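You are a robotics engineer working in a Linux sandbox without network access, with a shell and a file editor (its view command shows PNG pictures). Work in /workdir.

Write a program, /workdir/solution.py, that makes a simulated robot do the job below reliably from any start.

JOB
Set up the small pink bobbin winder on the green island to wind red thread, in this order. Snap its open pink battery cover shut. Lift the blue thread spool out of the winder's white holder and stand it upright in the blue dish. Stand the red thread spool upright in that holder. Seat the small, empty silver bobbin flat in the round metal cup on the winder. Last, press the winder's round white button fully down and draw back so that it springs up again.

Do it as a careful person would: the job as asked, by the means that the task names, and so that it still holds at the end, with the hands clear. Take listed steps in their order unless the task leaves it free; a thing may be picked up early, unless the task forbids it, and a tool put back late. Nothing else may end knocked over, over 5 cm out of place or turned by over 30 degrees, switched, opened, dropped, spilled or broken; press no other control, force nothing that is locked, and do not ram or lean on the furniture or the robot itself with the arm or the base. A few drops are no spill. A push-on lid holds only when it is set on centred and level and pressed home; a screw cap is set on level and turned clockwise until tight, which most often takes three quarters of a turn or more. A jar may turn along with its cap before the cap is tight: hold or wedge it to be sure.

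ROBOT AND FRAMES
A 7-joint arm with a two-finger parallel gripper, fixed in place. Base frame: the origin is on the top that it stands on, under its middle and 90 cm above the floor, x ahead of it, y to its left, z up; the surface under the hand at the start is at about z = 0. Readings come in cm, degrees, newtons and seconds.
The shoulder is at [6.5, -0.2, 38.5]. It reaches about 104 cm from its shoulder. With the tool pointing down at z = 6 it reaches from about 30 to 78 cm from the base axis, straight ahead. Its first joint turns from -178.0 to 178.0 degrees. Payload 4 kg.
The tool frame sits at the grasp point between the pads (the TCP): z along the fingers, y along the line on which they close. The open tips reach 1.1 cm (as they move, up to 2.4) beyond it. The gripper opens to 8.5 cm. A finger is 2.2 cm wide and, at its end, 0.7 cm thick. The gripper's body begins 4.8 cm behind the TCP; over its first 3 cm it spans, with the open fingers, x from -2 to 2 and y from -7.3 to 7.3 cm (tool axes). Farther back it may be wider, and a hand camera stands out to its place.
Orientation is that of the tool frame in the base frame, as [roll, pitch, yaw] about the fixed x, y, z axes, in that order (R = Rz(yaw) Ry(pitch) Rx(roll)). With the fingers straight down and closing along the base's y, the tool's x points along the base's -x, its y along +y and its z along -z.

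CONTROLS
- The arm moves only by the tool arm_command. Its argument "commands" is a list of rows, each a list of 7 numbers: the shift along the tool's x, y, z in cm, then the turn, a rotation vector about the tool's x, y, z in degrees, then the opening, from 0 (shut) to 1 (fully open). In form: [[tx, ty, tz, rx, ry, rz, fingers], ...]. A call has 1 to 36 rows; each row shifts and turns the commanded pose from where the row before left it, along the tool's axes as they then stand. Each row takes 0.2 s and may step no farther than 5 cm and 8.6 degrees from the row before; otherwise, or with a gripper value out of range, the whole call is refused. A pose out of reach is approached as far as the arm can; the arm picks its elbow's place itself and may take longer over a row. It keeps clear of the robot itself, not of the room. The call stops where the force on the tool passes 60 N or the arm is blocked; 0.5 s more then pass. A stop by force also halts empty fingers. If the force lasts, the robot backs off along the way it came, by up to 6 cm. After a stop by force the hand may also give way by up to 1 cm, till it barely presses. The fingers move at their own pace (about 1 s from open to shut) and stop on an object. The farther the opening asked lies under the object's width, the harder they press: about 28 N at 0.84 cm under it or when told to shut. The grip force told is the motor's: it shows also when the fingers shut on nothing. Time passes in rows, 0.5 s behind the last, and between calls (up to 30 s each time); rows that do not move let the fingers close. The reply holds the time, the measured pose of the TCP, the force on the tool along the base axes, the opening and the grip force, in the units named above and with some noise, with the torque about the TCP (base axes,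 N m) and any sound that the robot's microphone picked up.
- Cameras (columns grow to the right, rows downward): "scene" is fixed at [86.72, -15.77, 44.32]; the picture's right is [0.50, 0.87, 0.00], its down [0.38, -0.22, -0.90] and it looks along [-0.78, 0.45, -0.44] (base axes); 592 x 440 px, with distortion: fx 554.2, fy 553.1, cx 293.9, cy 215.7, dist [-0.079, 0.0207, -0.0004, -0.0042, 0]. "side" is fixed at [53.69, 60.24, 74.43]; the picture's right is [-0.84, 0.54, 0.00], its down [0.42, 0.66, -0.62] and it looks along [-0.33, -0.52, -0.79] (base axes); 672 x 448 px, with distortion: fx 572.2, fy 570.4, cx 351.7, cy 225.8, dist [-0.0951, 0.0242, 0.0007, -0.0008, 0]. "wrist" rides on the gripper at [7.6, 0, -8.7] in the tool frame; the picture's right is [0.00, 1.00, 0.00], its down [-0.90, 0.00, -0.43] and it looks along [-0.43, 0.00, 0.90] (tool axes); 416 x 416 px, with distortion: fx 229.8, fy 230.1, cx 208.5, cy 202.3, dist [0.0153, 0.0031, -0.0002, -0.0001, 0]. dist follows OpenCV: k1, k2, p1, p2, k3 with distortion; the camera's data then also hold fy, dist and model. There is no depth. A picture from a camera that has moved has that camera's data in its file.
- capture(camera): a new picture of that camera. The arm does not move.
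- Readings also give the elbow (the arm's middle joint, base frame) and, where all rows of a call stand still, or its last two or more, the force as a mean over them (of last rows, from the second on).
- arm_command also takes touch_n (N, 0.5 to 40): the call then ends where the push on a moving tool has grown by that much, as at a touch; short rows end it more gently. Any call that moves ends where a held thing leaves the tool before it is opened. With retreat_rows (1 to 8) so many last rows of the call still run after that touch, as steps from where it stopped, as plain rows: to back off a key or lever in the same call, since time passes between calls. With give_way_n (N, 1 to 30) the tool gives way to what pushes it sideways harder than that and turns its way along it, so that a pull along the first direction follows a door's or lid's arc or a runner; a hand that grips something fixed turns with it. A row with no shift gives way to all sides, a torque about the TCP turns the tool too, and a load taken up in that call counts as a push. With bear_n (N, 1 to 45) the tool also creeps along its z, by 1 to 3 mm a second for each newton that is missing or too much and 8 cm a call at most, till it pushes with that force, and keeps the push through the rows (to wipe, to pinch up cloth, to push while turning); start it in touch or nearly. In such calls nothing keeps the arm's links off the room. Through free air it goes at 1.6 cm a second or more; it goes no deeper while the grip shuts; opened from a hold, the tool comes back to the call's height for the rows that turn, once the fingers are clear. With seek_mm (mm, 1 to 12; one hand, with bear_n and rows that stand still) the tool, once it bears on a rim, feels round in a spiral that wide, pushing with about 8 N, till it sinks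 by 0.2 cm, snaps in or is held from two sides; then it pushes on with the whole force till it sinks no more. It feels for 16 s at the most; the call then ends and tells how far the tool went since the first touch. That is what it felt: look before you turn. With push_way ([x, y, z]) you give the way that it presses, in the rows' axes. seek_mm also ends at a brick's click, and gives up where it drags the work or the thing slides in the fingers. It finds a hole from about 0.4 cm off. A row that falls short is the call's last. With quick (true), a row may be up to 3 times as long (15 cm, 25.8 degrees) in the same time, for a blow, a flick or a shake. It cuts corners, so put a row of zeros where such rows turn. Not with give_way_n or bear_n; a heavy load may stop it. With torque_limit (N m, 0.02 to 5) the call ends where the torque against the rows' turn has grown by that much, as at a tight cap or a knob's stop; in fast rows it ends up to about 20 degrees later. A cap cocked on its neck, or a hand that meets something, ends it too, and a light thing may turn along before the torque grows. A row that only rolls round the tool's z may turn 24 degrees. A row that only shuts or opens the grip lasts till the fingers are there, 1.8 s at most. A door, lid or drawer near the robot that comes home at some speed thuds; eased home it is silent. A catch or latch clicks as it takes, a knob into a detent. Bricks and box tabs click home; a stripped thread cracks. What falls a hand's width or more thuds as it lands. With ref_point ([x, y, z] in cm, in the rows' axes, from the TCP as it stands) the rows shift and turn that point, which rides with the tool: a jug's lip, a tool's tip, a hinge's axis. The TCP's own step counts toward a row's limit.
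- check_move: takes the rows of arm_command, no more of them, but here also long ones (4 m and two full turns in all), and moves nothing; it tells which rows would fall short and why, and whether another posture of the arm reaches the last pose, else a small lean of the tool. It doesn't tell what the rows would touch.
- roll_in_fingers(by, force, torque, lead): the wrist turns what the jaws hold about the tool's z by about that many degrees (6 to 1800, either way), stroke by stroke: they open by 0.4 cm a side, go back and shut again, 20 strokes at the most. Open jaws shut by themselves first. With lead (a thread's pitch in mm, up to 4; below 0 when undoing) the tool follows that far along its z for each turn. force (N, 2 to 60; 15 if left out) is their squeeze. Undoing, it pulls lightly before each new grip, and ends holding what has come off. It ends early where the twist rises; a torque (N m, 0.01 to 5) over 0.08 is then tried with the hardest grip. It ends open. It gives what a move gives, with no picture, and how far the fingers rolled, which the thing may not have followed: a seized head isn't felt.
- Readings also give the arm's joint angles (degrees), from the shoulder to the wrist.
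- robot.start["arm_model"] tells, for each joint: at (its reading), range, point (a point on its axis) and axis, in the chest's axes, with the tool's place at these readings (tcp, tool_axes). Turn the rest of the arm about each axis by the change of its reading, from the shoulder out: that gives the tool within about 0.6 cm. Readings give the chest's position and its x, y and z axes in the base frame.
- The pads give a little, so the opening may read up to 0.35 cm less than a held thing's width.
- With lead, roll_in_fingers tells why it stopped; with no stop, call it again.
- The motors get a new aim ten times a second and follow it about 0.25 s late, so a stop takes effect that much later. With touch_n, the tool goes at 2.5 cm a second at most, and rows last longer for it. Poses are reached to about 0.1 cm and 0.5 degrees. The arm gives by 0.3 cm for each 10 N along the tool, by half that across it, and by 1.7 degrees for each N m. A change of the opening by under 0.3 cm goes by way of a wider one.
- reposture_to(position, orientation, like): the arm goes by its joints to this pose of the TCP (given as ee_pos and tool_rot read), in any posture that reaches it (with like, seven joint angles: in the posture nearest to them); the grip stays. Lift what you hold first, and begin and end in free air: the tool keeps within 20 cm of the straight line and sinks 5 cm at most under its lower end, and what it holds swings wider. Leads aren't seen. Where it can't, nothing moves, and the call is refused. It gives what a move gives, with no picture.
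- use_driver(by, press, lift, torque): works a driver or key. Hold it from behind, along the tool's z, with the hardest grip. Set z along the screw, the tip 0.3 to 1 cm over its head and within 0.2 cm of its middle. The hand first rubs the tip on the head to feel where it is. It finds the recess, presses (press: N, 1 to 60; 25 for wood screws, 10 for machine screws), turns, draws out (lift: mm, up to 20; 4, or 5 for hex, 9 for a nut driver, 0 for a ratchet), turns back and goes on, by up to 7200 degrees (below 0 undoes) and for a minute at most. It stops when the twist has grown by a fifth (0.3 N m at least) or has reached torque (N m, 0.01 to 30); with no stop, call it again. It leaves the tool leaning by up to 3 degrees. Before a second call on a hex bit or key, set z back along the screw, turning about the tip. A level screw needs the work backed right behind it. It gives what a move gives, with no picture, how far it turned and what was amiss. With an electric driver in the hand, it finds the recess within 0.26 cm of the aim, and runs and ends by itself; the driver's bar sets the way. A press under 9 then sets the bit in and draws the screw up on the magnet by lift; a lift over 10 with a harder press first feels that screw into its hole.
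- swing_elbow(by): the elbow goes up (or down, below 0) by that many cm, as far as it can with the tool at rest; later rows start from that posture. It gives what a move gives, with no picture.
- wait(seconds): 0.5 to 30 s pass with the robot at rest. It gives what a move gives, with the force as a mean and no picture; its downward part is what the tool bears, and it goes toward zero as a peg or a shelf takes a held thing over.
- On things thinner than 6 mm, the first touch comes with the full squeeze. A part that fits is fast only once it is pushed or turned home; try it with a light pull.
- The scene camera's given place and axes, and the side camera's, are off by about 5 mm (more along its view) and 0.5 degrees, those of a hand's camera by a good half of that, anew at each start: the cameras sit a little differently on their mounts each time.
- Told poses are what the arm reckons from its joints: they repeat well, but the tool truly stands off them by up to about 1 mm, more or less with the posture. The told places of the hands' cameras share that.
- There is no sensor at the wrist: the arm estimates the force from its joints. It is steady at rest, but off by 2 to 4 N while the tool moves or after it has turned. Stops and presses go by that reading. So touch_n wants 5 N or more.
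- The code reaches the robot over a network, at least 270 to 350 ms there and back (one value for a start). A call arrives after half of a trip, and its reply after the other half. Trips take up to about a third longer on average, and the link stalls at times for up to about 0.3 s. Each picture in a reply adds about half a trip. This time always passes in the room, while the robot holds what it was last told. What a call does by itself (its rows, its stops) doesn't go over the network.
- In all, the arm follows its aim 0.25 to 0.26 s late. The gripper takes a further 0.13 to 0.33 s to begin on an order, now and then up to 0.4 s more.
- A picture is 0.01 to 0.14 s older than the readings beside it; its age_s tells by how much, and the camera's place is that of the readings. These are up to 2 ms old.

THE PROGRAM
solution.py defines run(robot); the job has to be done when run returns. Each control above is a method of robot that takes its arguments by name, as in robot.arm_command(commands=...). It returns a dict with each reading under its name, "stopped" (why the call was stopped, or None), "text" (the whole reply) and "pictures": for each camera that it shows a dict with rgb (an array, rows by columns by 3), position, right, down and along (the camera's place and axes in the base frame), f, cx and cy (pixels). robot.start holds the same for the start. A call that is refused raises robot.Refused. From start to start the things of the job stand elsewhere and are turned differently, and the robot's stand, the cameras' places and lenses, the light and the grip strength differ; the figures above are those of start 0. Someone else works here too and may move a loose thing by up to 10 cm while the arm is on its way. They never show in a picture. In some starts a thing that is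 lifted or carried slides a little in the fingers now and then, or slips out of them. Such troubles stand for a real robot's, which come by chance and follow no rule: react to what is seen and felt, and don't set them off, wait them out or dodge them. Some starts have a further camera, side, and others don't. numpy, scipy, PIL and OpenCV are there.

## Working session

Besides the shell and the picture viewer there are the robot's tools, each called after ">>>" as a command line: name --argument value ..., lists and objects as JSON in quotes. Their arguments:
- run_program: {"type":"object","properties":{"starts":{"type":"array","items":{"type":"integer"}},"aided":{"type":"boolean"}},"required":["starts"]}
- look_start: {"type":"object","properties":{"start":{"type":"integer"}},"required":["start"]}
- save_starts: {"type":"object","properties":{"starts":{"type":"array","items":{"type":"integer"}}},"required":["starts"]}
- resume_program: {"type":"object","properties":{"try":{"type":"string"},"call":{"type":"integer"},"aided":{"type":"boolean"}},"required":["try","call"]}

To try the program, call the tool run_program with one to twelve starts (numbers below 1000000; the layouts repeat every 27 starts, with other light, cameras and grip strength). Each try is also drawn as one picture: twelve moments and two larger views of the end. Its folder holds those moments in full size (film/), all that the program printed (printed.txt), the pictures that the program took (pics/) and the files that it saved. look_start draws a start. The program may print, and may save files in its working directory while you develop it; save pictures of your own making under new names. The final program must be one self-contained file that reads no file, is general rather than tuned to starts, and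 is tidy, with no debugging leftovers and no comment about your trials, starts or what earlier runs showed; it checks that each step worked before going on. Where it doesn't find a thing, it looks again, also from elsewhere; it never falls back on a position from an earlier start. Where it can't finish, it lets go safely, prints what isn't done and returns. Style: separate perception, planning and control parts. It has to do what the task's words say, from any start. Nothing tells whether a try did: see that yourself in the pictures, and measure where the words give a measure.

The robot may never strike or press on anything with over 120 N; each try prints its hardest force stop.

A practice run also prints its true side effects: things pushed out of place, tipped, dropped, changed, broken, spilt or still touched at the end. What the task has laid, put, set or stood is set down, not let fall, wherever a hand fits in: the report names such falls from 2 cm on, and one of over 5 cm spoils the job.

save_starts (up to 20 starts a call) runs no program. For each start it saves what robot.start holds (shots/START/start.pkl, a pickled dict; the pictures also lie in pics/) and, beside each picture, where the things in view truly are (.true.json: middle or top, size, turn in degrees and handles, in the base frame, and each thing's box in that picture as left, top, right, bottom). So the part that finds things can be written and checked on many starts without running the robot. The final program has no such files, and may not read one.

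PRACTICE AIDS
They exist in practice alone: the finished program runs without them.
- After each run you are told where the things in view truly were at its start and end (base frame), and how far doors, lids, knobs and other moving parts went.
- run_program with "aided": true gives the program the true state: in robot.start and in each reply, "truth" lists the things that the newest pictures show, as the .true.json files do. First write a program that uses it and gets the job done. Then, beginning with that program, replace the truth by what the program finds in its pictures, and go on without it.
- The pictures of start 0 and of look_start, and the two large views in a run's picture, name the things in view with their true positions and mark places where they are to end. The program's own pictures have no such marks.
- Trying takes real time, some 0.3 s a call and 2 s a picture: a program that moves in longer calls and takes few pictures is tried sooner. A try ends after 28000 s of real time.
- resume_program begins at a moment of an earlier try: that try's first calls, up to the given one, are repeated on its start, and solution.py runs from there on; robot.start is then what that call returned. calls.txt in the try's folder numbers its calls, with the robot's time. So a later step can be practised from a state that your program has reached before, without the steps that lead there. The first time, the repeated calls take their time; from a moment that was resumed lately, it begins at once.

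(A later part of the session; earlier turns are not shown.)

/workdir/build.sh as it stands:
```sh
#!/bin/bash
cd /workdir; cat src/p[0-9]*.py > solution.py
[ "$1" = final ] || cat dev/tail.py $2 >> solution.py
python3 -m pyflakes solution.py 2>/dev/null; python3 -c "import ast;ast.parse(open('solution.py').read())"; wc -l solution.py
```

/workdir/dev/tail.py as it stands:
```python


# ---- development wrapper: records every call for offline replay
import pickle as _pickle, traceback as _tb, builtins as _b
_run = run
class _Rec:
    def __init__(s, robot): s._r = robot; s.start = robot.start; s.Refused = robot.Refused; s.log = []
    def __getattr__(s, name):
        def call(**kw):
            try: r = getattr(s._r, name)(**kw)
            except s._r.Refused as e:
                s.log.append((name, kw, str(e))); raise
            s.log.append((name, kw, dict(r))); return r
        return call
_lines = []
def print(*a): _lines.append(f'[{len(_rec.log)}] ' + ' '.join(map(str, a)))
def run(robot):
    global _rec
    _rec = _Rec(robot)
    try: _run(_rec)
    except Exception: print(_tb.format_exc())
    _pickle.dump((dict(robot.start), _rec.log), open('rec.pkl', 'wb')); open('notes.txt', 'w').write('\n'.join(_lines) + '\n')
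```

```bash
cd /workdir; cat src/p4_control.py
```

```text
# ======================================================================= control

class Setback(Exception):
    """A step went wrong in a way that another try may mend."""


class OutOfReach(Setback):
    """The arm can't get to any pose that would do."""


class Failure(Exception):
    """The job can't be finished."""


def camera_pose(picture):
    axes = np.array([picture['right'], picture['down'], picture['along']], float)
    return np.array(picture['position'], float), Rotation.from_matrix(axes.T)


class Arm:
    """Moves the tool through poses in the base frame and keeps track of the commanded one."""

    def __init__(self, robot):
        self.robot = robot
        self.grip = 1.0
        self.mount = np.zeros(6)
        self.sounds = ''
        self.note(robot.start)
        self.hand = Hand(self.position, bearing(self.position - SHOULDER) + self.reply['joint angles'][6], 0.0)
        self.take_pose_as_it_is()
        place, turn = camera_pose(robot.start['pictures']['wrist'])
        self.tool_in_camera = turn.inv().apply(self.position - place), turn.inv() * self.tool[1]

    def note(self, reply):
        self.reply = reply
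        self.tool = np.array(reply['ee_pos'], float), Rotation.from_euler('xyz', reply['tool_rot'], degrees=True)

    @property
    def position(self):
        return self.tool[0]

    @property
    def opening(self):
        return float(self.reply['opening'])

    def rows(self, hands, step, aim):
        position, rotation = aim
        rows = []
        for hand in hands:
            shift, turn = hand.position - position, (rotation.inv() * rotation_of(hand)).as_rotvec(degrees=True)
            count = int(max(np.linalg.norm(shift) / step, np.linalg.norm(turn) / 8.3)) + 1
            for _ in range(count):
                rows.append([float(x) for x in (*rotation.inv().apply(shift / count), *turn / count, self.grip)])
                rotation = rotation * Rotation.from_rotvec(turn / count, degrees=True)
            position = hand.position
        return rows

    def follow(self, hands, step=2.6, touch=None, rest=2):
        """Goes through the poses and tells whether it got to the last without being stopped."""
        rows = self.rows(hands, step, self.aim) + [[0.0] * 6 + [self.grip]] * rest
        guard = {} if touch is None else {'touch_n': touch}
        self.sounds = ''
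        for first in range(0, len(rows), 36):
            self.note(self.robot.arm_command(commands=rows[first:first + 36], **guard))
            self.sounds += str(self.reply.get('heard') or '')
            if self.reply['stopped']:
                break
        if hands:
            self.hand, self.aim = hands[-1], tool_of(hands[-1])
        position, rotation = self.tool
        astray = np.linalg.norm(position - self.aim[0]) > 1.0 or (rotation.inv() * self.aim[1]).magnitude() > 0.07
        if self.reply['stopped'] or astray:
            self.take_pose_as_it_is()
            return False
        return True

    def take_pose_as_it_is(self):
        _, lean, yaw = self.reply['tool_rot']
        self.hand = Hand(self.position, self.hand.yaw + wrap(yaw - self.hand.yaw), lean)
        self.aim = self.tool

    def shift(self, by, **how):
        return self.follow([self.hand._replace(position=self.hand.position + by)], **how)

    def centre_on(self, point):
        """Takes out the last bit of level error between the measured TCP and a point."""
        for slack in (0.04, 0.07):
            if apart(point, self.position) > slack:
                self.shift(at_height(point - self.position, 0), step=0.5)

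    def open_to(self, width):
        self.grip = min(width / FULL_OPENING, 1.0)
        self.follow([], rest=1)

    def reaches(self, hands):
        ends = hands[::max(len(hands) // 8, 1)] + hands[-1:]
        rows = []
        position, rotation = self.aim
        for hand in ends:
            turn = (rotation.inv() * rotation_of(hand)).as_rotvec(degrees=True)
            rows.append([float(x) for x in (*rotation.inv().apply(hand.position - position), *turn, self.grip)])
            position, rotation = tool_of(hand)
        return 'every row is in reach' in self.robot.check_move(commands=rows)['text']

    def take_up_posture(self, point):
        """Goes over a point with the elbow out to the left, where it can stay low."""
        self.follow([Hand(at_height(self.position, max(self.position[2], 33.0)), self.hand.yaw, 0.0)])
        direction = bearing(point - SHOULDER)
        hand = Hand(at_height(point, 31.0), direction - 90, 0.0)
        try:
            self.note(self.robot.reposture_to(
                position=[float(x) for x in hand.position], orientation=[180.0, 0.0, wrap(hand.yaw)],
                like=[direction + 45, 65.0, 75.0, 100.0, -60.0, 80.0, -30.0]))
        except self.robot.Refused:
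            return False
        self.hand = hand
        self.take_pose_as_it_is()
        self.keep_elbow_low()
        return True

    def keep_elbow_low(self):
        """Things may hang over the table, and the forearm has to pass over what stands on it."""
        height = self.reply['elbow'][2]
        if not 42 < height < 62:
            self.note(self.robot.swing_elbow(by=float(54 - height)))
            self.take_pose_as_it_is()

    def look(self):
        picture = self.robot.capture(camera='wrist')['pictures']['wrist']
        place, turn = camera_pose(picture)
        self.tool = place + turn.apply(self.tool_in_camera[0]), turn * self.tool_in_camera[1]
        return View(picture, self.tool, self.opening).remounted(self.mount).mask_fingers()


class Job:
    """The steps of the job. Each checks its outcome and can be begun again after a setback."""
    TRIES = 8

    def __init__(self, robot):
        self.robot = robot
        self.arm = Arm(robot)
        self.space = Space()
        self.postured = False
        self.views = []                 # the latest pictures of the wrist camera
        self.winder = self.yaw = None   # the winder, and the hand's yaw for working on it
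        self.dish = self.over_dish = None
        self.part = self.held = None    # the part in the hand, and its pose in the tool frame
        self.on_winder = {}             # poses of parts that are to be taken off the winder
        self.last_place = {}
        self.fallen = set()

    def carry_out(self, step):
        for _ in range(self.TRIES):
            try:
                return step()
            except Setback as why:
                print(f'Setback: {why}.')
                self.back_off()
        raise Failure('it went wrong too often')

    # ---- Moving and looking.

    def check_hold(self):
        if self.held is not None and self.arm.opening < 2 * self.part.radius - 0.6:
            self.lose_part()

    def lose_part(self):
        self.held = None
        self.fallen.add(self.part)
        self.last_place[self.part] = at_height(self.arm.position, 0)
        raise Setback(f'the {self.part.name} slipped out of the fingers')

    def move(self, hands, **how):
        arrived = self.arm.follow(hands, **how)
        self.check_hold()
        if not arrived:
            raise Setback(f"the arm didn't get where it was sent ({self.arm.reply['stopped'] or 'out of reach'})")

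    def rise_to(self, height):
        if self.arm.position[2] < height - 0.3:
            self.move([self.arm.hand._replace(position=at_height(self.arm.hand.position, height))], step=1.5)

    def back_off(self):
        """Goes straight up with whatever is held, and lets things come to rest."""
        if self.held is None and self.arm.grip == 0 and self.arm.opening > 0.5:
            self.arm.open_to(self.arm.opening + 1.0)
        self.arm.shift(max(NEAR_HEIGHT - self.arm.position[2], 0.0) * UP, step=1.5, rest=6)
        self.views = []

    def travel(self, goal):
        points = hand_points(self.arm.opening)
        if self.held is not None:
            points = np.vstack([points, body_of(self.part, self.held)])
        hands = plan_travel(self.space, self.arm.hand, goal, points)
        legs = int(max(goal.yaw - self.arm.hand.yaw, 0) / 90) + 1
        for leg in np.array_split(np.arange(len(hands)), legs):
            self.move([hands[i] for i in leg])
            self.arm.keep_elbow_low()
        if apart(self.arm.hand.position, goal.position) > 0.3:
            self.move([goal])

    def first_in_reach(self, hands):
        for hand in hands[:30]:
            height = max(self.arm.position[2], hand.position[2], NEAR_HEIGHT)
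            if self.arm.reaches(route(self.arm.hand, hand, height) + [hand]):
                return hand
        raise OutOfReach('no pose for this is in reach')

    def posts(self, view):
        return [] if self.held is None or view.tool is None else [post_of(self.part, from_tool(view.tool, self.held))]

    def look(self):
        view = self.arm.look()
        self.views = self.views[-4:] + [view]
        return view

    def map_room(self, view, *free):
        """Adds a view to the map. The bodies given are not to count as being in the way."""
        low = [(body, 0) for body in free]
        if self.winder is not None:
            low.append((np.array([self.winder.at(*c) for c in corners((-5, 5), (-8, 8), (0, 5))]), 9))
        if self.dish is not None:
            low.append((dish_body(self.dish), 6))
        self.space.carve(view, low)

    def look_from_above(self, place, earlier=()):
        self.postured = self.postured or self.arm.take_up_posture(place)
        if self.held is None and self.arm.opening < FULL_OPENING - 0.5:
            self.rise_to(LOOK_HEIGHT)
            self.arm.open_to(FULL_OPENING)
        self.travel(self.first_in_reach(plan_looks(self.space, place, self.arm.hand, earlier, self.held is not None)))
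        view = self.look()
        self.map_room(view)
        return view

    def fixed_views(self):
        views = [View(self.robot.capture(camera=name)['pictures'][name])
                 for name in self.robot.start['pictures'] if name != 'wrist']
        for view in views:
            self.space.note_table(view)
        return views

    def seek(self, name, sightings_in, last_place=None, enough=0.5):
        """Follows the best leads, then sweeps the table, till the wrist camera shows a thing well."""
        def worth(lead):
            return lead.score * 0.45 ** sum(apart(lead.place, place) < 6 for place, _ in looks)

        looks = []
        leads = [] if last_place is None else [Sighting(0.6, last_place, None)]
        leads += [lead for view in self.views for lead in sightings_in(view)]
        for count in range(20):
            if count in (0, 2, 6, 12):
                leads += [lead for view in self.fixed_views() for lead in sightings_in(view)]
            lead = max(leads, key=worth, default=None)
            promising = lead is not None and worth(lead) > 0.2
            place = lead.place if promising else next_unsearched(self.space, [place for place, _ in looks])
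            if place is None:
                break
            try:
                view = self.look_from_above(place, [camera for near, camera in looks if apart(near, place) < 10])
            except OutOfReach:
                looks += [(place, place)] * 3
                continue
            looks.append((place, view.position))
            found = sightings_in(view)
            if found and found[0].score > enough and apart(found[0].place, place) < 12:
                return found[0].thing, view
            leads += found
        raise Failure(f'the {name} was not found')

    def roomiest(self, options, points, place, views, free=(), above=-np.inf):
        """The best of the options for the hand; looks from further sides while the room is in doubt."""
        least = min(option.cost for option in options)
        while True:
            for view in views:
                self.map_room(view, *free)
            ranked = rank_by_room(self.space, options, points, self.arm.hand, above)
            plain = any(ranked[0][0].lean == option.hand.lean for option in options if option.cost == least)
            if len(views) >= 4 or plain and ranked[0][1] >= 1.5:
                return self.first_in_reach([hand for hand, _ in ranked])
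            views.append(self.look_from_above(place, [view.position for view in views]))

    # ---- The winder.

    def survey(self):
        """Finds the winder, and by it how the wrist camera sits on its mount."""
        winder, high = self.seek('winder', winder_sightings)
        self.yaw = min((wrist_yaw(winder.yaw + side, winder.centre)[0] for side in (-90, 90)),
                       key=lambda yaw: abs(yaw - bearing(winder.centre - SHOULDER) + 60))
        views = [high]
        turn = 85 if self.arm.hand.yaw > self.yaw else -85
        for yaw in (self.yaw + turn, self.yaw - turn, self.yaw):
            self.move([Hand(at_height(winder.centre, NEAR_HEIGHT) - 3 * heading(yaw), yaw, 0.0)], rest=3)
            views.append(self.look())
        winder, mount, support = calibrate(views, winder)
        if support < 0.6:
            raise Setback("the winder doesn't look as it should")
        self.winder, self.arm.mount = winder, mount
        self.on_winder[BLUE_SPOOL] = standing(BLUE_SPOOL, winder.holder)
        self.space.forget_all_but_table()
        self.views = [view.remounted(mount).mask_fingers() for view in views]
        for view in self.views:
            self.map_room(view)

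    def over_winder(self, u, v, z=NEAR_HEIGHT):
        return Hand(self.winder.at(u, v, z), self.yaw, 0.0)

    def track_winder(self, view):
        """Brings the winder's place up to date; looks for it anew if it has been moved."""
        winder, support = refit_winder(view, self.winder, self.posts(view))
        if support > 0.45:
            self.winder = winder
            return
        self.back_off()
        self.winder, _ = self.seek('winder', winder_sightings, self.winder.centre, 0.4)
        raise Setback("the winder wasn't where it had been")

    def shut_cover(self):
        tip = tip_reach(0)
        self.travel(self.over_winder(0.1, -1.3))
        self.track_winder(self.look())
        self.arm.open_to(0)
        self.move([self.over_winder(0.1, -1.3), self.over_winder(0.1, -1.3, 7.3 + tip)], step=1.2, touch=10)
        self.move([self.over_winder(Winder.HINGE_U - 0.7 + 2 * np.sin(a), -1.3, 5.45 + tip + 2 * np.cos(a))
                   for a in np.radians(np.linspace(0, 80, 7))], step=0.3, rest=0)
        clicked = 'click' in self.arm.sounds
        self.move([self.over_winder(3.0, Winder.COVER_V, Winder.COVER_TOP + 1.2 + tip)], step=1.0, rest=0)
        self.arm.shift(-2.1 * UP, step=0.1, touch=12)
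        home = clicked or 'click' in self.arm.sounds or self.arm.position[2] - tip < Winder.COVER_TOP + 0.05
        self.rise_to(NEAR_HEIGHT)
        self.arm.open_to(FULL_OPENING)
        self.move([self.over_winder(5.5, -1.5)])
        if not (home and cover_looks_shut(self.look(), self.winder)):
            raise Setback("the cover didn't snap shut")

    def press_button(self):
        """One press starts the winder and lights its lamp; a second would stop it again."""
        self.travel(Hand(at_height(self.winder.button, NEAR_HEIGHT), self.yaw, 0.0))
        self.track_winder(self.look())
        self.arm.open_to(0)
        above = Hand(self.winder.button + (tip_reach(0) + 0.8) * UP, self.yaw, 0.0)
        self.move([above], step=1.2, touch=10)
        self.arm.centre_on(above.position)
        self.arm.shift(-2.3 * UP, step=0.1, touch=25)
        clicked = 'click' in self.arm.sounds
        self.rise_to(NEAR_HEIGHT)
        self.arm.open_to(FULL_OPENING)
        self.move([Hand(at_height(self.winder.lamp, NEAR_HEIGHT), self.yaw, 0.0)])
        lit = lamp_is_lit(self.look(), self.winder)
        print('button', clicked, lit)
        if not (clicked or lit):
            raise Setback("the button didn't go down")

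    # ---- Picking up.

    def pick_up(self, part):
        """Leaves the part in the hand, held so that the hand can stand it upright."""
        if self.held is None:
            if part in self.on_winder:
                pose = self.on_winder.pop(part)
                self.fallen.add(part)
                hand = self.grasp_on_winder(part, pose)
            else:
                pose, hand = self.find_grasp(part)
            self.last_place[part] = pose.centre
            self.grip(part, facing_away(pose, hand.yaw), hand)
        self.check_grip()

    def grasp_on_winder(self, part, pose):
        if tilt_of(pose) < 10:
            return grasp_at(part, pose, self.yaw, 0.0)
        ranked = rank_by_room(self.space, grasp_options(part, pose), hand_points(5.0), self.arm.hand, 10.0)
        return self.first_in_reach([hand for hand, _ in ranked])

    def find_grasp(self, part):
        def sightings_in(view):
            return part_sightings(view, part, self.winder, self.dish, part in self.fallen)

        self.space.forget_loose_things()
        pose, view = self.seek(part.name, sightings_in, self.last_place.get(part), 0.35 if part in self.fallen else 0.5)
        self.last_place[part] = pose.centre
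        views = [view, self.look_from_above(pose.centre, [view.position])]
        if part in self.fallen:
            pose, support = locate_part(views, part, pose.centre, 3.0)
            print('located', pose, support)
            if support < 0.4:
                raise Setback(f"the {part.name} can't be made out")
        if self.winder.covers(pose.centre):
            return pose, self.grasp_on_winder(part, pose)
        options, above = grasp_options(part, pose), -np.inf
        if self.dish is not None and apart(pose.centre, self.dish) < DISH_RADIUS:
            options, above = [option for option in options if option.hand.lean == 0], 7.5
        points = hand_points(2 * part.radius + FINGER_ROOM)
        return pose, self.roomiest(options, points, pose.centre, views, [body_of(part, pose, 0.3)], above)

    def grip(self, part, pose, hand):
        width = 2 * part.radius
        self.travel(raised(hand, 8.0 if hand.position[2] < 6 else 6.0))
        self.arm.open_to(width + FINGER_ROOM)
        sighting = follow_part(self.look(), part, pose)
        print('hover', part.name, round(sighting.score, 2), (sighting.place - pose.centre).round(2), round(hand.yaw), hand.lean)
        if sighting.score < 0.3:
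            raise Setback(f"the {part.name} isn't where it was")
        hand = grasp_at(part, sighting.thing, hand.yaw, hand.lean)
        self.move([raised(hand, self.arm.position[2] - hand.position[2]), hand], step=1.0, touch=8)
        pose, support = fit_part([self.look()], part, sighting.thing, (0.3, 0.01, 0.1))
        print('pre', round(support, 2), (pose.centre - sighting.place).round(2))
        if support < 0.45:
            raise Setback(f"the {part.name} isn't between the fingers")
        self.arm.centre_on(grasp_at(part, pose, hand.yaw, hand.lean).position)
        self.arm.open_to(0)
        if abs(self.arm.opening - width) > 0.45:
            self.fallen.add(part)
            raise Setback(f"the fingers didn't close on the {part.name}")
        self.part, self.held = part, held_in(self.arm.tool, pose)
        self.rise_to(self.arm.position[2] + max(9.3 - body_of(part, pose)[:, 2].min(), 2.0))

    def check_grip(self):
        """A new picture. Notes a part that has slid, and takes it anew if it has swung too far."""
        view = self.look()
        held, support = fit_held(view, self.part, self.held)
        print('held', round(support, 2), (held.centre - self.held.centre).round(2), round(upright_lean(held), 1))
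        if support > 0.45:
            self.held = held
        if abs(upright_lean(self.held)) > 25:
            self.put_aside()
            raise Setback(f'the {self.part.name} has to be taken anew')
        return view

    # ---- Setting down.

    def lower_till_touch(self, most):
        """Tells whether the held part, or the hand, came down on something."""
        touched = not self.arm.shift(-most * UP, step=0.12, touch=5)
        self.check_hold()
        return touched

    def release(self):
        self.held = None
        self.last_place[self.part] = self.arm.position
        self.arm.open_to(2 * self.part.radius + 1.5)
        self.rise_to(NEAR_HEIGHT)

    def put_aside(self):
        """Puts the held part down on open table."""
        self.rise_to(NEAR_HEIGHT)
        options = aside_options(self.space, self.part, self.held, self.arm.hand)
        ranked = rank_by_room(self.space, options, hand_points(5.0), self.arm.hand, 0.0)
        hand = self.first_in_reach([hand for hand, _ in ranked])
        self.travel(raised(hand, 6.0))
        self.move([raised(hand, 1.5)], step=1.0, touch=8)
        self.lower_till_touch(3.0)
        self.fallen.add(self.part)
        self.release()

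    def seat(self, seat_of, rim):
        """Lowers the held part into a seat of the winder, feeling round if it lands on the rim."""
        def just_above():
            return placing(self.part, self.held, at_height(seat_of(self.winder), rim + 0.7), self.yaw)

        self.travel(placing(self.part, self.held, at_height(seat_of(self.winder), 9.3), self.yaw))
        self.track_winder(self.check_grip())
        for offset in ((0, 0), (0, 0), (0.2, 0), (-0.2, 0), (0, 0.2), (0, -0.2)):
            self.move([just_above()], step=1.0, touch=8)
            self.track_winder(self.check_grip())
            if abs(just_above().lean - self.arm.hand.lean) > 1.5:
                self.move([just_above()], step=0.5)
            self.arm.centre_on(just_above().position + (*offset, 0))
            floor = seat_of(self.winder)[2]
            self.lower_till_touch(rim + 0.7 - floor + 0.9)
            foot = foot_of(self.part, from_tool(self.arm.tool, self.held))
            print(self.part.name, 'stopped', (foot - seat_of(self.winder)).round(2))
            if foot[2] - floor < 0.55 * (rim - floor):
                return self.release()
        self.put_aside()
        raise Setback(f"the {self.part.name} didn't go into its seat")

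    def check_seat(self, part, seat):
        """Looks from two sides whether a part stands straight and all the way down in its seat."""
        self.arm.open_to(FULL_OPENING)
        views = []
        for yaw in (self.yaw, self.yaw - 90):
            self.move([Hand(at_height(seat, NEAR_HEIGHT) + heading(yaw), yaw, 0.0)])
            views.append(self.look())
        expected = standing(part, seat)
        for attempt in (lambda: fit_part(views, part, expected, (0.3, 0.3, 10.0)),
                        lambda: locate_part(views, part, expected.centre, 2.0)):
            pose, support = attempt()
            print('seat', part.name, (pose.centre - expected.centre).round(2), round(tilt_of(pose), 1), round(support, 2))
            if support > 0.5 and tilt_of(pose) < 9 and apart(pose.centre, seat) < 0.5 and pose.centre[2] - expected.centre[2] < 0.22:
                return
        self.fallen.add(part)
        if support > 0.5:
            self.on_winder[part] = pose
        raise Setback(f"the {part.name} doesn't sit right")

    def red_spool_to_holder(self):
        self.pick_up(RED_SPOOL)
        self.seat(lambda winder: winder.holder, Winder.HOLDER_RIM)
        self.check_seat(RED_SPOOL, self.winder.holder)

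    def bobbin_to_cup(self):
        self.pick_up(BOBBIN)
        self.seat(lambda winder: winder.cup, Winder.CUP_RIM)
        self.check_seat(BOBBIN, self.winder.cup)

    def find_dish(self):
        """Finds the dish and a hand pose that has room to stand a spool in it."""
        self.space.forget_loose_things()
        self.dish, view = self.seek('dish', lambda view: dish_sightings(view, self.posts(view)), self.dish)
        spool = standing(BLUE_SPOOL, self.dish)
        options = [Option(grasp_at(BLUE_SPOOL, spool, yaw, 0.0), 0.0) for yaw in range(0, 360, 15)]
        hand = self.roomiest(options, hand_points(5.0), self.dish, [view], above=7.5)
        self.over_dish = hand._replace(position=at_height(self.dish, NEAR_HEIGHT))

    def track_dish(self, view):
        found = dish_sightings(view, self.posts(view))
        print('dish', [(round(s.score, 2), (s.place - self.dish).round(2)) for s in found])
        if not found or found[0].score < 0.3 or apart(found[0].place, self.dish) > 2:
            self.over_dish = None
            raise Setback("the dish isn't where it was")
        self.dish = found[0].thing

    def blue_spool_to_dish(self):
        def above_floor(height):
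            return placing(BLUE_SPOOL, self.held, self.dish + height * UP, self.over_dish.yaw)

        if self.over_dish is None:
            self.find_dish()
        self.pick_up(BLUE_SPOOL)
        self.travel(above_floor(8.9))
        for height in (4.2, 1.2):
            self.track_dish(self.check_grip())
            hand = above_floor(height)
            self.move([raised(hand, self.arm.position[2] - hand.position[2]), hand], step=1.0, touch=8)
        self.track_dish(self.look())
        self.lower_till_touch(2.5)
        foot = foot_of(BLUE_SPOOL, from_tool(self.arm.tool, self.held))
        print('blue stopped', (foot - self.dish).round(2))
        if foot[2] > DISH_FLOOR + 1.0:
            raise Setback('the blue spool came down on something')
        self.release()
        self.check_dish()

    def check_dish(self):
        view = self.look()
        self.fallen.add(BLUE_SPOOL)
        self.track_dish(view)
        sighting = follow_part(view, BLUE_SPOOL, standing(BLUE_SPOOL, self.dish), 3.0)
        print('in dish', round(sighting.score, 2), (sighting.place - self.dish).round(2))
        if sighting.score < 0.4:
            raise Setback("the blue spool doesn't stand in the dish")

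    def make_sure_of_dish(self):
        """Something that fell since may have knocked the blue spool over."""
        try:
            self.travel(self.over_dish)
            self.check_dish()
        except Setback:
            self.carry_out(self.blue_spool_to_dish)

    def withdraw(self):
        """Puts down what is still held and lifts the hand clear."""
        try:
            if self.held is not None:
                self.put_aside()
        except Setback:
            if self.held is not None:
                self.arm.shift(-self.arm.position[2] * UP, step=0.4, touch=5)
                self.arm.open_to(2 * self.part.radius + 1.5)
        self.arm.shift(max(24 - self.arm.position[2], 0.0) * UP, step=1.5)


def run(robot):
    job = Job(robot)
    steps = [('find the winder', job.survey),
             ('shut the battery cover', job.shut_cover),
             ('stand the blue spool in the dish', job.blue_spool_to_dish),
             ('stand the red spool in the holder', job.red_spool_to_holder),
             ('seat the bobbin in the cup', job.bobbin_to_cup),
             ('make sure that the blue spool still stands', job.make_sure_of_dish),
             ('press the button', job.press_button)]
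    try:
        while steps:
            job.carry_out(steps[0][1])
            steps.pop(0)
        print('The winder is set up.')
    except (Failure, robot.Refused) as why:
        print(f"Gave up, as {why}. Not done: {', '.join(name for name, _ in steps)}.")
    job.withdraw()
```

```bash
cd /workdir; ./build.sh; cat dev/calls.py; cat dev/replay.py; cat dev/lib.py
```

```text
1546 solution.py
import pickle,sys,numpy as np
start,log=pickle.load(open(f'/workdir/runs/{sys.argv[1]}/rec.pkl','rb'))
a,b=(int(x) for x in sys.argv[2:4]) if len(sys.argv)>2 else (0,len(log))
for i,(n,kw,r) in list(enumerate(log,1))[max(a-1,0):b]:
    if isinstance(r,str): print(i,n,'REFUSED',r[:150]); continue
    if n=='capture': print(i,'cap',kw['camera']); continue
    if n=='check_move':
        if 'every row' not in r['text']: print(i,'check',r['text'][:200])
        continue
    print(i,n[:3],len(kw.get('commands',[])),'T' if 'touch_n' in kw else '',r['t'],r['ee_pos'],[round(x) for x in r['tool_rot'][1:]],'o',r['opening'],'F',round(np.linalg.norm(r['wrist_force'])),'e',round(r['elbow'][2]),'j7',round(r['joint angles'][6]),(r['stopped'] or '')[:50],r.get('heard') or '')
from lib import *
import lib, traceback
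class Done(BaseException): pass
class Fake:
    class Refused(Exception): pass
    def __init__(s,run,strict=True):
        s.start,s.log=pickle.load(open(f'/workdir/runs/{run}/rec.pkl','rb')); s.i=0
    def __getattr__(s,name):
        def call(**kw):
            if s.i>=len(s.log): raise Done('end of log')
            n,k,r=s.log[s.i]
            if n!=name: raise Done(f'diverged at {s.i+1}: {name} vs {n}')
            s.i+=1
            if isinstance(r,str): raise s.Refused(r)
            return r
        return call
def replay(run):
    f=Fake(run); lib.FAKE=f
    try: lib.run(f)
    except Done as e: print(e)
    except Exception: traceback.print_exc()
    return f
def rec_views(run):
    """views by call number, calibrated from the first four winder views"""
    start,log=pickle.load(open(f'/workdir/runs/{run}/rec.pkl','rb'))
    class R: pass
    r=R(); r.start=start; A=Arm(r); V={}
    for i,(n,kw,rep) in enumerate(log,1):
        if isinstance(rep,str) or n=='check_move': continue
        if n!='capture': A.note(rep); continue
        if kw['camera']!='wrist': V[i]=View(rep['pictures'][kw['camera']]); continue
        r.capture=lambda camera,rep=rep:rep; V[i]=A.look()
    I=[i for i in V if V[i].tool]; k=next(j for j,i in enumerate(I) if V[i].tool[0][2]<16)
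    W,m,s=calibrate([V[i] for i in I[k-1:k+3]],winder_sightings(V[I[k-1]])[0].thing)
    for i in I: V[i]=V[i].remounted(m).mask_fingers()
    return V,W
def hmap(space,c,span=30,marks=()):
    solid=np.logical_or.accumulate(space.taken[:,:,::-1],axis=2).sum(2)
    i,j=np.round(np.array(c[:2])-space.CORNER[:2]).astype(int); H=np.pad(solid,span,constant_values=23)[i:i+2*span+1,j:j+2*span+1]
    im=cv2.applyColorMap((H*11).astype(np.uint8),cv2.COLORMAP_JET)[::-1,::-1,::-1]; im=cv2.resize(im,None,fx=6,fy=6,interpolation=cv2.INTER_NEAREST)
    for p in [np.array(c),*marks]:
        d=(np.array(c[:2])-p[:2]+span+.5)*6; cv2.circle(im,(int(d[1]),int(d[0])),1,(255,255,255),-1)
    return im
import glob,pickle,sys,time
for f in sorted(glob.glob('/workdir/src/p[0-9]*.py')): exec(compile(open(f).read(),f,'exec'))
sys.path.insert(0,'/workdir/dev')
from summ2 import truth
def load(run,mount=None):
    L=pickle.load(open(f'/workdir/runs/{run}/log.pkl','rb'))
    for e in L:
        if e['cam']=='wrist':
            v=View(e['pic'],(np.array(e['pos']),Rotation.from_euler('xyz',e['rot'],degrees=True)),e['opening'])
            e['v']=v.remounted(np.zeros(6) if mount is None else mount).mask_fingers()
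        else: e['v']=View(e['pic'])
    return L
def tw(L):
    for e in L:
        for t in e['truth']:
            if t['name']=='bobbin winder': return np.array([*t['centre'][:2],t['yaw']-90])
def draw(view,E,scale=3,box=None,reach=2,pad=10,text=''):
    im=cv2.resize(view.rgb.astype(np.uint8),None,fx=scale,fy=scale,interpolation=cv2.INTER_CUBIC)
    tg,n,w,seen=nearest_edges(view,E,reach); px=view.project(E.points)
    for p,t,k,s in zip(px,tg,w,seen):
        if s: cv2.circle(im,tuple(np.round((p+.5)*scale-.5).astype(int).tolist()),1,(0,255,0) if k>0 and np.linalg.norm(p-t)<1 else (255,0,0),-1)
    if box is None:
        q=px[seen] if seen.any() else px; box=(*np.maximum(q.min(0)-pad,0).astype(int),*np.maximum(q.max(0)+pad,1).astype(int))
    im=im[box[1]*scale:box[3]*scale,box[0]*scale:box[2]*scale].copy()
    if text and im.size: cv2.putText(im,text,(2,12),0,.42,(0,0,255),1)
    return im
def sheet(ims,out,W=1500):
    from PIL import Image
    x=y=h=0; P=[]
    for im in ims:
        if im.size==0: continue
        if x+im.shape[1]>W: x=0;y+=h;h=0
        P.append((im,x,y)); x+=im.shape[1]+2; h=max(h,im.shape[0]+2)
    S=Image.new('RGB',(W,y+h))
    for im,x,y in P: S.paste(Image.fromarray(im),(x,y))
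    S.save(out)
```

>>> run_program --starts '[2]'

```text
start 2: the program ran to its end; ended at 290 s after 141 calls; force stops 0; side effects: none; picture: runs/010_start2/film.png
truly, at the start (base frame, cm): winder battery cover middle [44.7, -6.5, 7.2], turned to 90.0 degrees (shut 0.0, open 90.0); thread spool middle [41.2, -8.0, 6.1], turned 0.0 degrees; button dish middle [39.0, 22.9, 1.8], turned -54.0 degrees; thread spool middle [33.9, 4.8, 2.5], turned 109.0 degrees; winder spool holder top [41.2, -8.0, 3.6], turned 90.0 degrees; empty bobbin middle [46.5, 10.8, 0.6], turned -113.0 degrees; inside of the winder spindle top [41.2, 1.0, 4.1], turned 90.0 degrees; winder button middle [45.4, 1.3, 3.9], slid to -0.0 (shut 0.0, open 0.3); heat press switch middle [68.6, 8.9, 15.9], turned to -0.0 degrees (shut 0.0, open 50.0); heat press dial middle [68.6, 14.1, 5.5], turned to 0.0 degrees (shut 0.0, open 180.0)
truly, at the end (base frame, cm): winder battery cover middle [46.3, -6.5, 5.0], turned to -0.0 degrees (shut 0.0, open 90.0); thread spool middle [39.4, 22.9, 2.9], turned 105.0 degrees; button dish middle [39.0, 22.9, 1.8], turned -54.0 degrees; thread spool middle [41.3, -8.1, 6.1], turned 79.0 degrees; winder spool holder top [41.2, -8.0, 3.6], turned 90.0 degrees; empty bobbin middle [41.2, 1.0, 4.7], turned 49.0 degrees; inside of the winder spindle top [41.2, 1.0, 4.1], turned 90.0 degrees; winder button middle [45.4, 1.3, 3.9], slid to -0.0 (shut 0.0, open 0.3); winder spindle middle [41.2, 1.0, 4.1], turned to 8817.1 degrees (shut 0.0, open 360.0); bobbin winder middle [43.0, -3.5, 3.0], turned 90.0 degrees; heat press plug middle [59.5, -20.8, 12.7], turned 180.0 degrees; heat press switch middle [68.6, 8.9, 15.9], turned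 to -0.0 degrees (shut 0.0, open 50.0); heat press cord middle [62.1, -14.5, 2.5]; heat press dial middle [68.6, 14.1, 5.5], turned to 0.0 degrees (shut 0.0, open 180.0); coat button middle [30.0, -22.5, 0.2], turned 0.0 degrees; heat press middle [83.7, 1.5, 8.5], turned -180.0 degrees
truly, parts that move: winder battery cover turns from 0 (shut) to 90 (open) degrees: 90 at the start, -0 to 90 on the way, -0 at the end; winder button slides from 0 (shut) to 3 (open) mm: -0 at the start, -0 to 2.9 on the way, -0 at the end; heat press switch turns from 0 (shut) to 50 (open) degrees: -0 at the start, -0 to -0 on the way, -0 at the end; heat press dial turns from 0 (shut) to 180 (open) degrees: 0 at the start, 0 to 0 on the way, 0 at the end; winder spindle turns from 0 (shut) to 360 (open) degrees: 0 at the start, 0 to 8817.1 on the way, 8817.1 at the end; winder battery bay spring slides from 0 (shut) to 3 (open) mm: 1.7 at the start, 1.7 to 1.7 on the way, 1.7 at the end; heat press lid turns from 0 (shut) to 58 (open) degrees: 57.7 at the start, 57.7 to 57.7 on the way, 57.7 at the end
```

```bash
cd /workdir; cat runs/010_start2/notes.txt; python3 dev/calls.py 010_start2
```

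```text
[40] hover blue spool 0.67 [-0.09  0.05 -0.  ] -90 0.0
[42] pre 0.83 [-0.03  0.03  0.  ]
[46] held 1.0 [-0.08  0.02 -0.  ] 0.2
[49] held 0.85 [ 0.  0. -0.] 0.3
[49] dish [(0.98, array([0.11, 0.13, 0.  ]))]
[51] held 0.85 [ 0.  0. -0.] 0.3
[51] dish [(1.0, array([ 0.02, -0.01,  0.  ]))]
[53] dish [(1.0, array([-0.02, -0.01,  0.  ]))]
[54] blue stopped [0.06 0.05 0.03]
[57] dish [(0.99, array([-0.01, -0.  ,  0.  ]))]
[57] in dish 0.75 [0.2  0.01 2.5 ]
[72] hover red spool 0.91 [ 0.02  0.17 -0.  ] -60 0.0
[74] pre 0.73 [-0.04 -0.    0.  ]
[78] held 0.89 [-0.13  0.02 -0.01] 0.7
[80] held 0.83 [-0.01  0.01 -0.  ] 0.4
[82] held 0.85 [-0.  0. -0.] 0.2
[84] red spool stopped [-0.    0.07  0.  ]
[91] seat red spool [ 0.02 -0.13  0.13] 1.6 0.81
[106] hover bobbin 0.83 [-0.09  0.07 -0.  ] -75 0.0
[108] pre 0.98 [-0.06  0.03 -0.  ]
[112] held 1.0 [-0.06  0.02 -0.  ] -0.2
[114] held 0.79 [-0.    0.01  0.  ] -0.3
[116] held 0.97 [0.01 0.   0.  ] -0.4
[119] bobbin stopped [-0.04  0.07  0.01]
[126] seat bobbin [-0.02 -0.06 -0.02] 4.5 0.83
[130] dish [(1.0, array([-0.04,  0.07,  0.  ]))]
[130] in dish 0.74 [ 0.23 -0.05  2.5 ]
[140] button True True
[140] The winder is set up.
1 cap scene
2 cap side
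3 arm 4  8.8 [40.69, 38.89, 33.01] [0, 180] o 8.53 F 1 e 74 j7 128  
4 rep 0  18.2 [42.97, -3.58, 31.02] [0, -96] o 8.53 F 4 e 68 j7 -38  
5 swi 0  20.2 [42.94, -3.57, 31.0] [0, -96] o 8.53 F 4 e 54 j7 -20  
7 arm 8  23.1 [41.21, -13.37, 29.03] [0, -100] o 8.53 F 3 e 59 j7 -15  
8 cap wrist
9 arm 13  29.8 [46.4, -3.37, 14.45] [0, -175] o 8.53 F 1 e 43 j7 -100  
10 cap wrist
11 arm 24  36.0 [40.37, -3.41, 14.5] [0, -5] o 8.53 F 6 e 53 j7 76  
12 cap wrist
13 arm 14  40.2 [43.38, -0.67, 14.51] [0, -90] o 8.53 F 4 e 47 j7 -15  
14 cap wrist
15 arm 12  44.6 [43.23, -4.78, 14.5] [0, -90] o 8.53 F 3 e 48 j7 -10  
16 cap wrist
17 arm 1  47.5 [43.23, -4.78, 14.48] [0, -90] o 0.0 F 3 e 48 j7 -10  
18 arm 8 T 50.8 [43.21, -4.74, 9.7] [0, -90] o 0.0 F 2 e 44 j7 -8  
19 arm 15  54.7 [45.77, -4.69, 8.18] [0, -90] o 0.0 F 1 e 43 j7 -12  
20 arm 2  56.0 [46.17, -6.43, 9.02] [0, -90] o 0.0 F 3 e 43 j7 -11  
21 arm 23 T 60.6 [46.16, -6.44, 7.81] [0, -90] o 0.0 F 2 e 43 j7 -11 stopped in row 18: the force on the tool changed b click
22 arm 7  62.8 [46.11, -6.42, 14.5] [0, -90] o 0.0 F 4 e 48 j7 -12  
23 arm 1  65.2 [46.1, -6.43, 14.47] [0, -90] o 8.53 F 4 e 48 j7 -12  
24 arm 4  66.9 [48.58, -4.98, 14.48] [0, -90] o 8.53 F 3 e 48 j7 -17  
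25 cap wrist
26 cap scene
27 cap side
29 arm 20  74.0 [39.03, 18.67, 29.04] [0, -80] o 8.53 F 2 e 57 j7 -43  
30 cap wrist
32 arm 12  78.3 [40.07, 22.5, 29.05] [0, -10] o 8.53 F 4 e 63 j7 13  
33 swi 0  80.0 [40.07, 22.49, 29.03] [0, -10] o 8.53 F 2 e 55 j7 21  
34 arm 12  83.2 [41.15, 26.24, 29.03] [0, 60] o 8.53 F 4 e 62 j7 76  
35 swi 0  84.9 [41.14, 26.22, 29.0] [0, 60] o 8.53 F 2 e 54 j7 84  
36 cap wrist
38 arm 28  92.4 [41.34, -8.0, 14.31] [0, -90] o 8.53 F 1 e 45 j7 -1  
39 arm 1  94.1 [41.34, -7.99, 14.32] [0, -90] o 5.13 F 1 e 45 j7 -1  
40 cap wrist
41 arm 9 T 98.5 [41.28, -8.01, 8.32] [0, -90] o 5.13 F 1 e 41 j7 0  
42 cap wrist
43 arm 3  100.5 [41.25, -7.88, 8.32] [0, -90] o 5.13 F 1 e 41 j7 0  
44 arm 1  102.1 [41.25, -7.88, 8.32] [0, -90] o 2.87 F 1 e 41 j7 0  
45 arm 6  104.2 [41.21, -7.85, 14.09] [0, -90] o 2.87 F 2 e 45 j7 -1  
46 cap wrist
47 arm 15  108.6 [40.2, 7.51, 29.05] [0, -38] o 2.87 F 1 e 58 j7 20  
48 arm 15  112.5 [39.17, 22.82, 14.11] [0, 15] o 2.87 F 2 e 49 j7 49  
49 cap wrist
50 arm 8 T 116.4 [39.33, 22.92, 9.39] [0, 15] o 2.87 F 2 e 46 j7 50  
51 cap wrist
52 arm 7 T 119.7 [39.33, 23.0, 6.39] [0, 15] o 2.87 F 3 e 44 j7 51  
53 cap wrist
54 arm 23 T 123.6 [39.33, 23.0, 5.14] [0, 15] o 2.87 F 2 e 43 j7 51 stopped in row 12: the force on the tool changed b 
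55 arm 1  125.1 [39.33, 22.99, 5.14] [0, 15] o 4.35 F 2 e 43 j7 51  
56 arm 9  127.8 [39.34, 22.98, 14.51] [0, 15] o 4.35 F 3 e 50 j7 48  
57 cap wrist
58 cap scene
59 cap side
60 arm 12  132.8 [39.5, 23.0, 29.02] [0, 15] o 4.35 F 3 e 59 j7 41  
61 arm 1  134.5 [39.49, 23.0, 29.01] [0, 15] o 8.53 F 3 e 59 j7 41  
63 arm 11  137.9 [37.94, 6.03, 29.03] [0, 20] o 8.53 F 2 e 65 j7 71  
64 swi 0  139.8 [37.94, 6.0, 29.02] [0, 20] o 8.53 F 3 e 54 j7 86  
65 cap wrist
67 arm 22  146.1 [31.97, 1.19, 29.0] [0, -120] o 8.53 F 2 e 55 j7 -37  
68 cap wrist
70 arm 18  151.7 [33.98, 4.69, 12.66] [0, -60] o 8.53 F 3 e 51 j7 17  
71 arm 1  153.5 [33.99, 4.7, 12.67] [0, -60] o 5.13 F 3 e 51 j7 17  
72 cap wrist
73 arm 11 T 158.7 [34.03, 4.95, 4.67] [0, -60] o 5.13 F 3 e 43 j7 20  
74 cap wrist
75 arm 3  160.7 [33.93, 4.9, 4.69] [0, -60] o 5.13 F 3 e 43 j7 20  
76 arm 1  162.4 [33.92, 4.9, 4.72] [0, -60] o 2.87 F 3 e 43 j7 21  
77 arm 9  165.1 [33.86, 4.94, 14.05] [0, -60] o 2.87 F 4 e 52 j7 16  
78 cap wrist
79 arm 10  168.5 [41.46, -8.02, 13.99] [1, -90] o 2.87 F 4 e 50 j7 -3  
80 cap wrist
81 arm 6 T 171.7 [41.42, -8.01, 10.5] [0, -90] o 2.87 F 2 e 47 j7 -1  
82 cap wrist
83 arm 3  173.8 [41.35, -8.06, 10.5] [0, -90] o 2.87 F 2 e 48 j7 -1  
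84 arm 28 T 178.9 [41.35, -8.02, 8.31] [0, -90] o 2.87 F 1 e 46 j7 0 stopped in row 21: the force on the tool changed b 
85 arm 1  180.6 [41.35, -8.02, 8.3] [0, -90] o 4.32 F 1 e 46 j7 0  
86 arm 7  182.9 [41.27, -8.02, 14.51] [0, -90] o 4.32 F 2 e 51 j7 -3  
87 arm 1  184.8 [41.28, -8.06, 14.49] [1, -90] o 8.53 F 1 e 51 j7 -3  
88 arm 3  186.2 [41.3, -8.97, 14.48] [0, -90] o 8.53 F 2 e 51 j7 -2  
89 cap wrist
90 arm 13  190.2 [40.29, -8.03, 14.49] [0, -180] o 8.53 F 4 e 46 j7 -90  
91 cap wrist
92 cap scene
93 cap side
95 arm 17  197.3 [42.51, 10.75, 29.08] [0, -180] o 8.53 F 2 e 55 j7 -129  
96 cap wrist
98 arm 12  201.6 [46.13, 9.43, 29.08] [0, -110] o 8.53 F 2 e 62 j7 -67  
99 swi 0  203.3 [46.12, 9.41, 29.06] [0, -110] o 8.53 F 1 e 55 j7 -59  
100 arm 12  206.6 [49.72, 8.2, 29.0] [0, -40] o 8.53 F 2 e 62 j7 1  
101 swi 0  208.3 [49.72, 8.17, 29.02] [0, -40] o 8.53 F 2 e 55 j7 9  
102 cap wrist
104 arm 15  213.2 [46.73, 10.73, 10.96] [0, -75] o 8.53 F 1 e 45 j7 -22  
105 arm 1  215.0 [46.72, 10.72, 10.96] [0, -75] o 4.29 F 1 e 45 j7 -22  
106 cap wrist
107 arm 11 T 220.3 [46.59, 10.75, 2.99] [0, -75] o 4.29 F 1 e 40 j7 -21  
108 cap wrist
109 arm 3  222.3 [46.55, 10.88, 2.98] [0, -75] o 4.29 F 1 e 40 j7 -21  
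110 arm 1  224.2 [46.55, 10.88, 2.97] [0, -75] o 2.0 F 1 e 40 j7 -21  
111 arm 9  227.0 [46.48, 10.93, 12.26] [0, -75] o 2.0 F 1 e 46 j7 -23  
112 cap wrist
113 arm 9  230.2 [41.3, 1.0, 12.33] [0, -90] o 2.0 F 3 e 47 j7 -15  
114 cap wrist
115 arm 7 T 233.6 [41.31, 0.98, 8.31] [0, -90] o 2.0 F 3 e 44 j7 -14  
116 cap wrist
117 arm 3  235.7 [41.37, 1.1, 8.33] [0, -90] o 2.0 F 3 e 44 j7 -14  
118 arm 3  237.1 [41.37, 1.1, 8.33] [0, -90] o 2.0 F 3 e 44 j7 -14  
119 arm 20 T 240.7 [41.34, 1.08, 7.08] [0, -90] o 2.0 F 1 e 43 j7 -14 stopped in row 14: the force on the tool changed b 
120 arm 1  242.4 [41.35, 1.08, 7.08] [0, -90] o 3.48 F 1 e 43 j7 -14  
121 arm 7  244.6 [41.29, 1.02, 14.46] [0, -90] o 3.48 F 4 e 49 j7 -16  
122 arm 1  246.5 [41.29, 1.01, 14.44] [-1, -90] o 8.53 F 4 e 49 j7 -16  
123 arm 3  247.9 [41.31, -0.05, 14.47] [0, -90] o 8.47 F 4 e 49 j7 -15  
124 cap wrist
125 arm 13  251.9 [40.3, 0.99, 14.51] [0, -180] o 8.47 F 4 e 44 j7 -103  
126 cap wrist
127 arm 11  255.6 [39.91, 7.92, 14.38] [0, -117] o 8.53 F 3 e 47 j7 -53  
128 arm 11  258.6 [39.44, 15.8, 14.41] [0, -47] o 8.53 F 2 e 49 j7 0  
129 arm 11  261.7 [39.09, 22.8, 14.41] [0, 15] o 8.53 F 2 e 52 j7 48  
130 cap wrist
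131 arm 18  266.7 [45.48, 1.35, 14.5] [0, -90] o 8.53 F 1 e 48 j7 -22  
132 cap wrist
133 arm 1  269.8 [45.49, 1.36, 14.5] [0, -90] o 0.0 F 1 e 48 j7 -22  
134 arm 9 T 273.9 [45.53, 1.24, 7.29] [0, -90] o 0.0 F 2 e 42 j7 -20  
135 arm 3  275.4 [45.49, 1.31, 7.32] [0, -90] o 0.0 F 2 e 42 j7 -20  
136 arm 25 T 280.6 [45.53, 1.26, 6.21] [0, -90] o 0.0 F 5 e 42 j7 -20 stopped in row 21: the force on the tool changed b click
137 arm 8  283.1 [45.52, 1.32, 14.45] [0, -90] o 0.0 F 3 e 48 j7 -22  
138 arm 1  285.3 [45.51, 1.31, 14.43] [0, -90] o 8.53 F 2 e 48 j7 -22  
139 arm 4  287.0 [45.78, -1.87, 14.45] [0, -90] o 8.53 F 2 e 49 j7 -18  
140 cap wrist
141 arm 9  290.2 [45.71, -1.86, 24.04] [0, -90] o 8.53 F 2 e 55 j7 -21  
```

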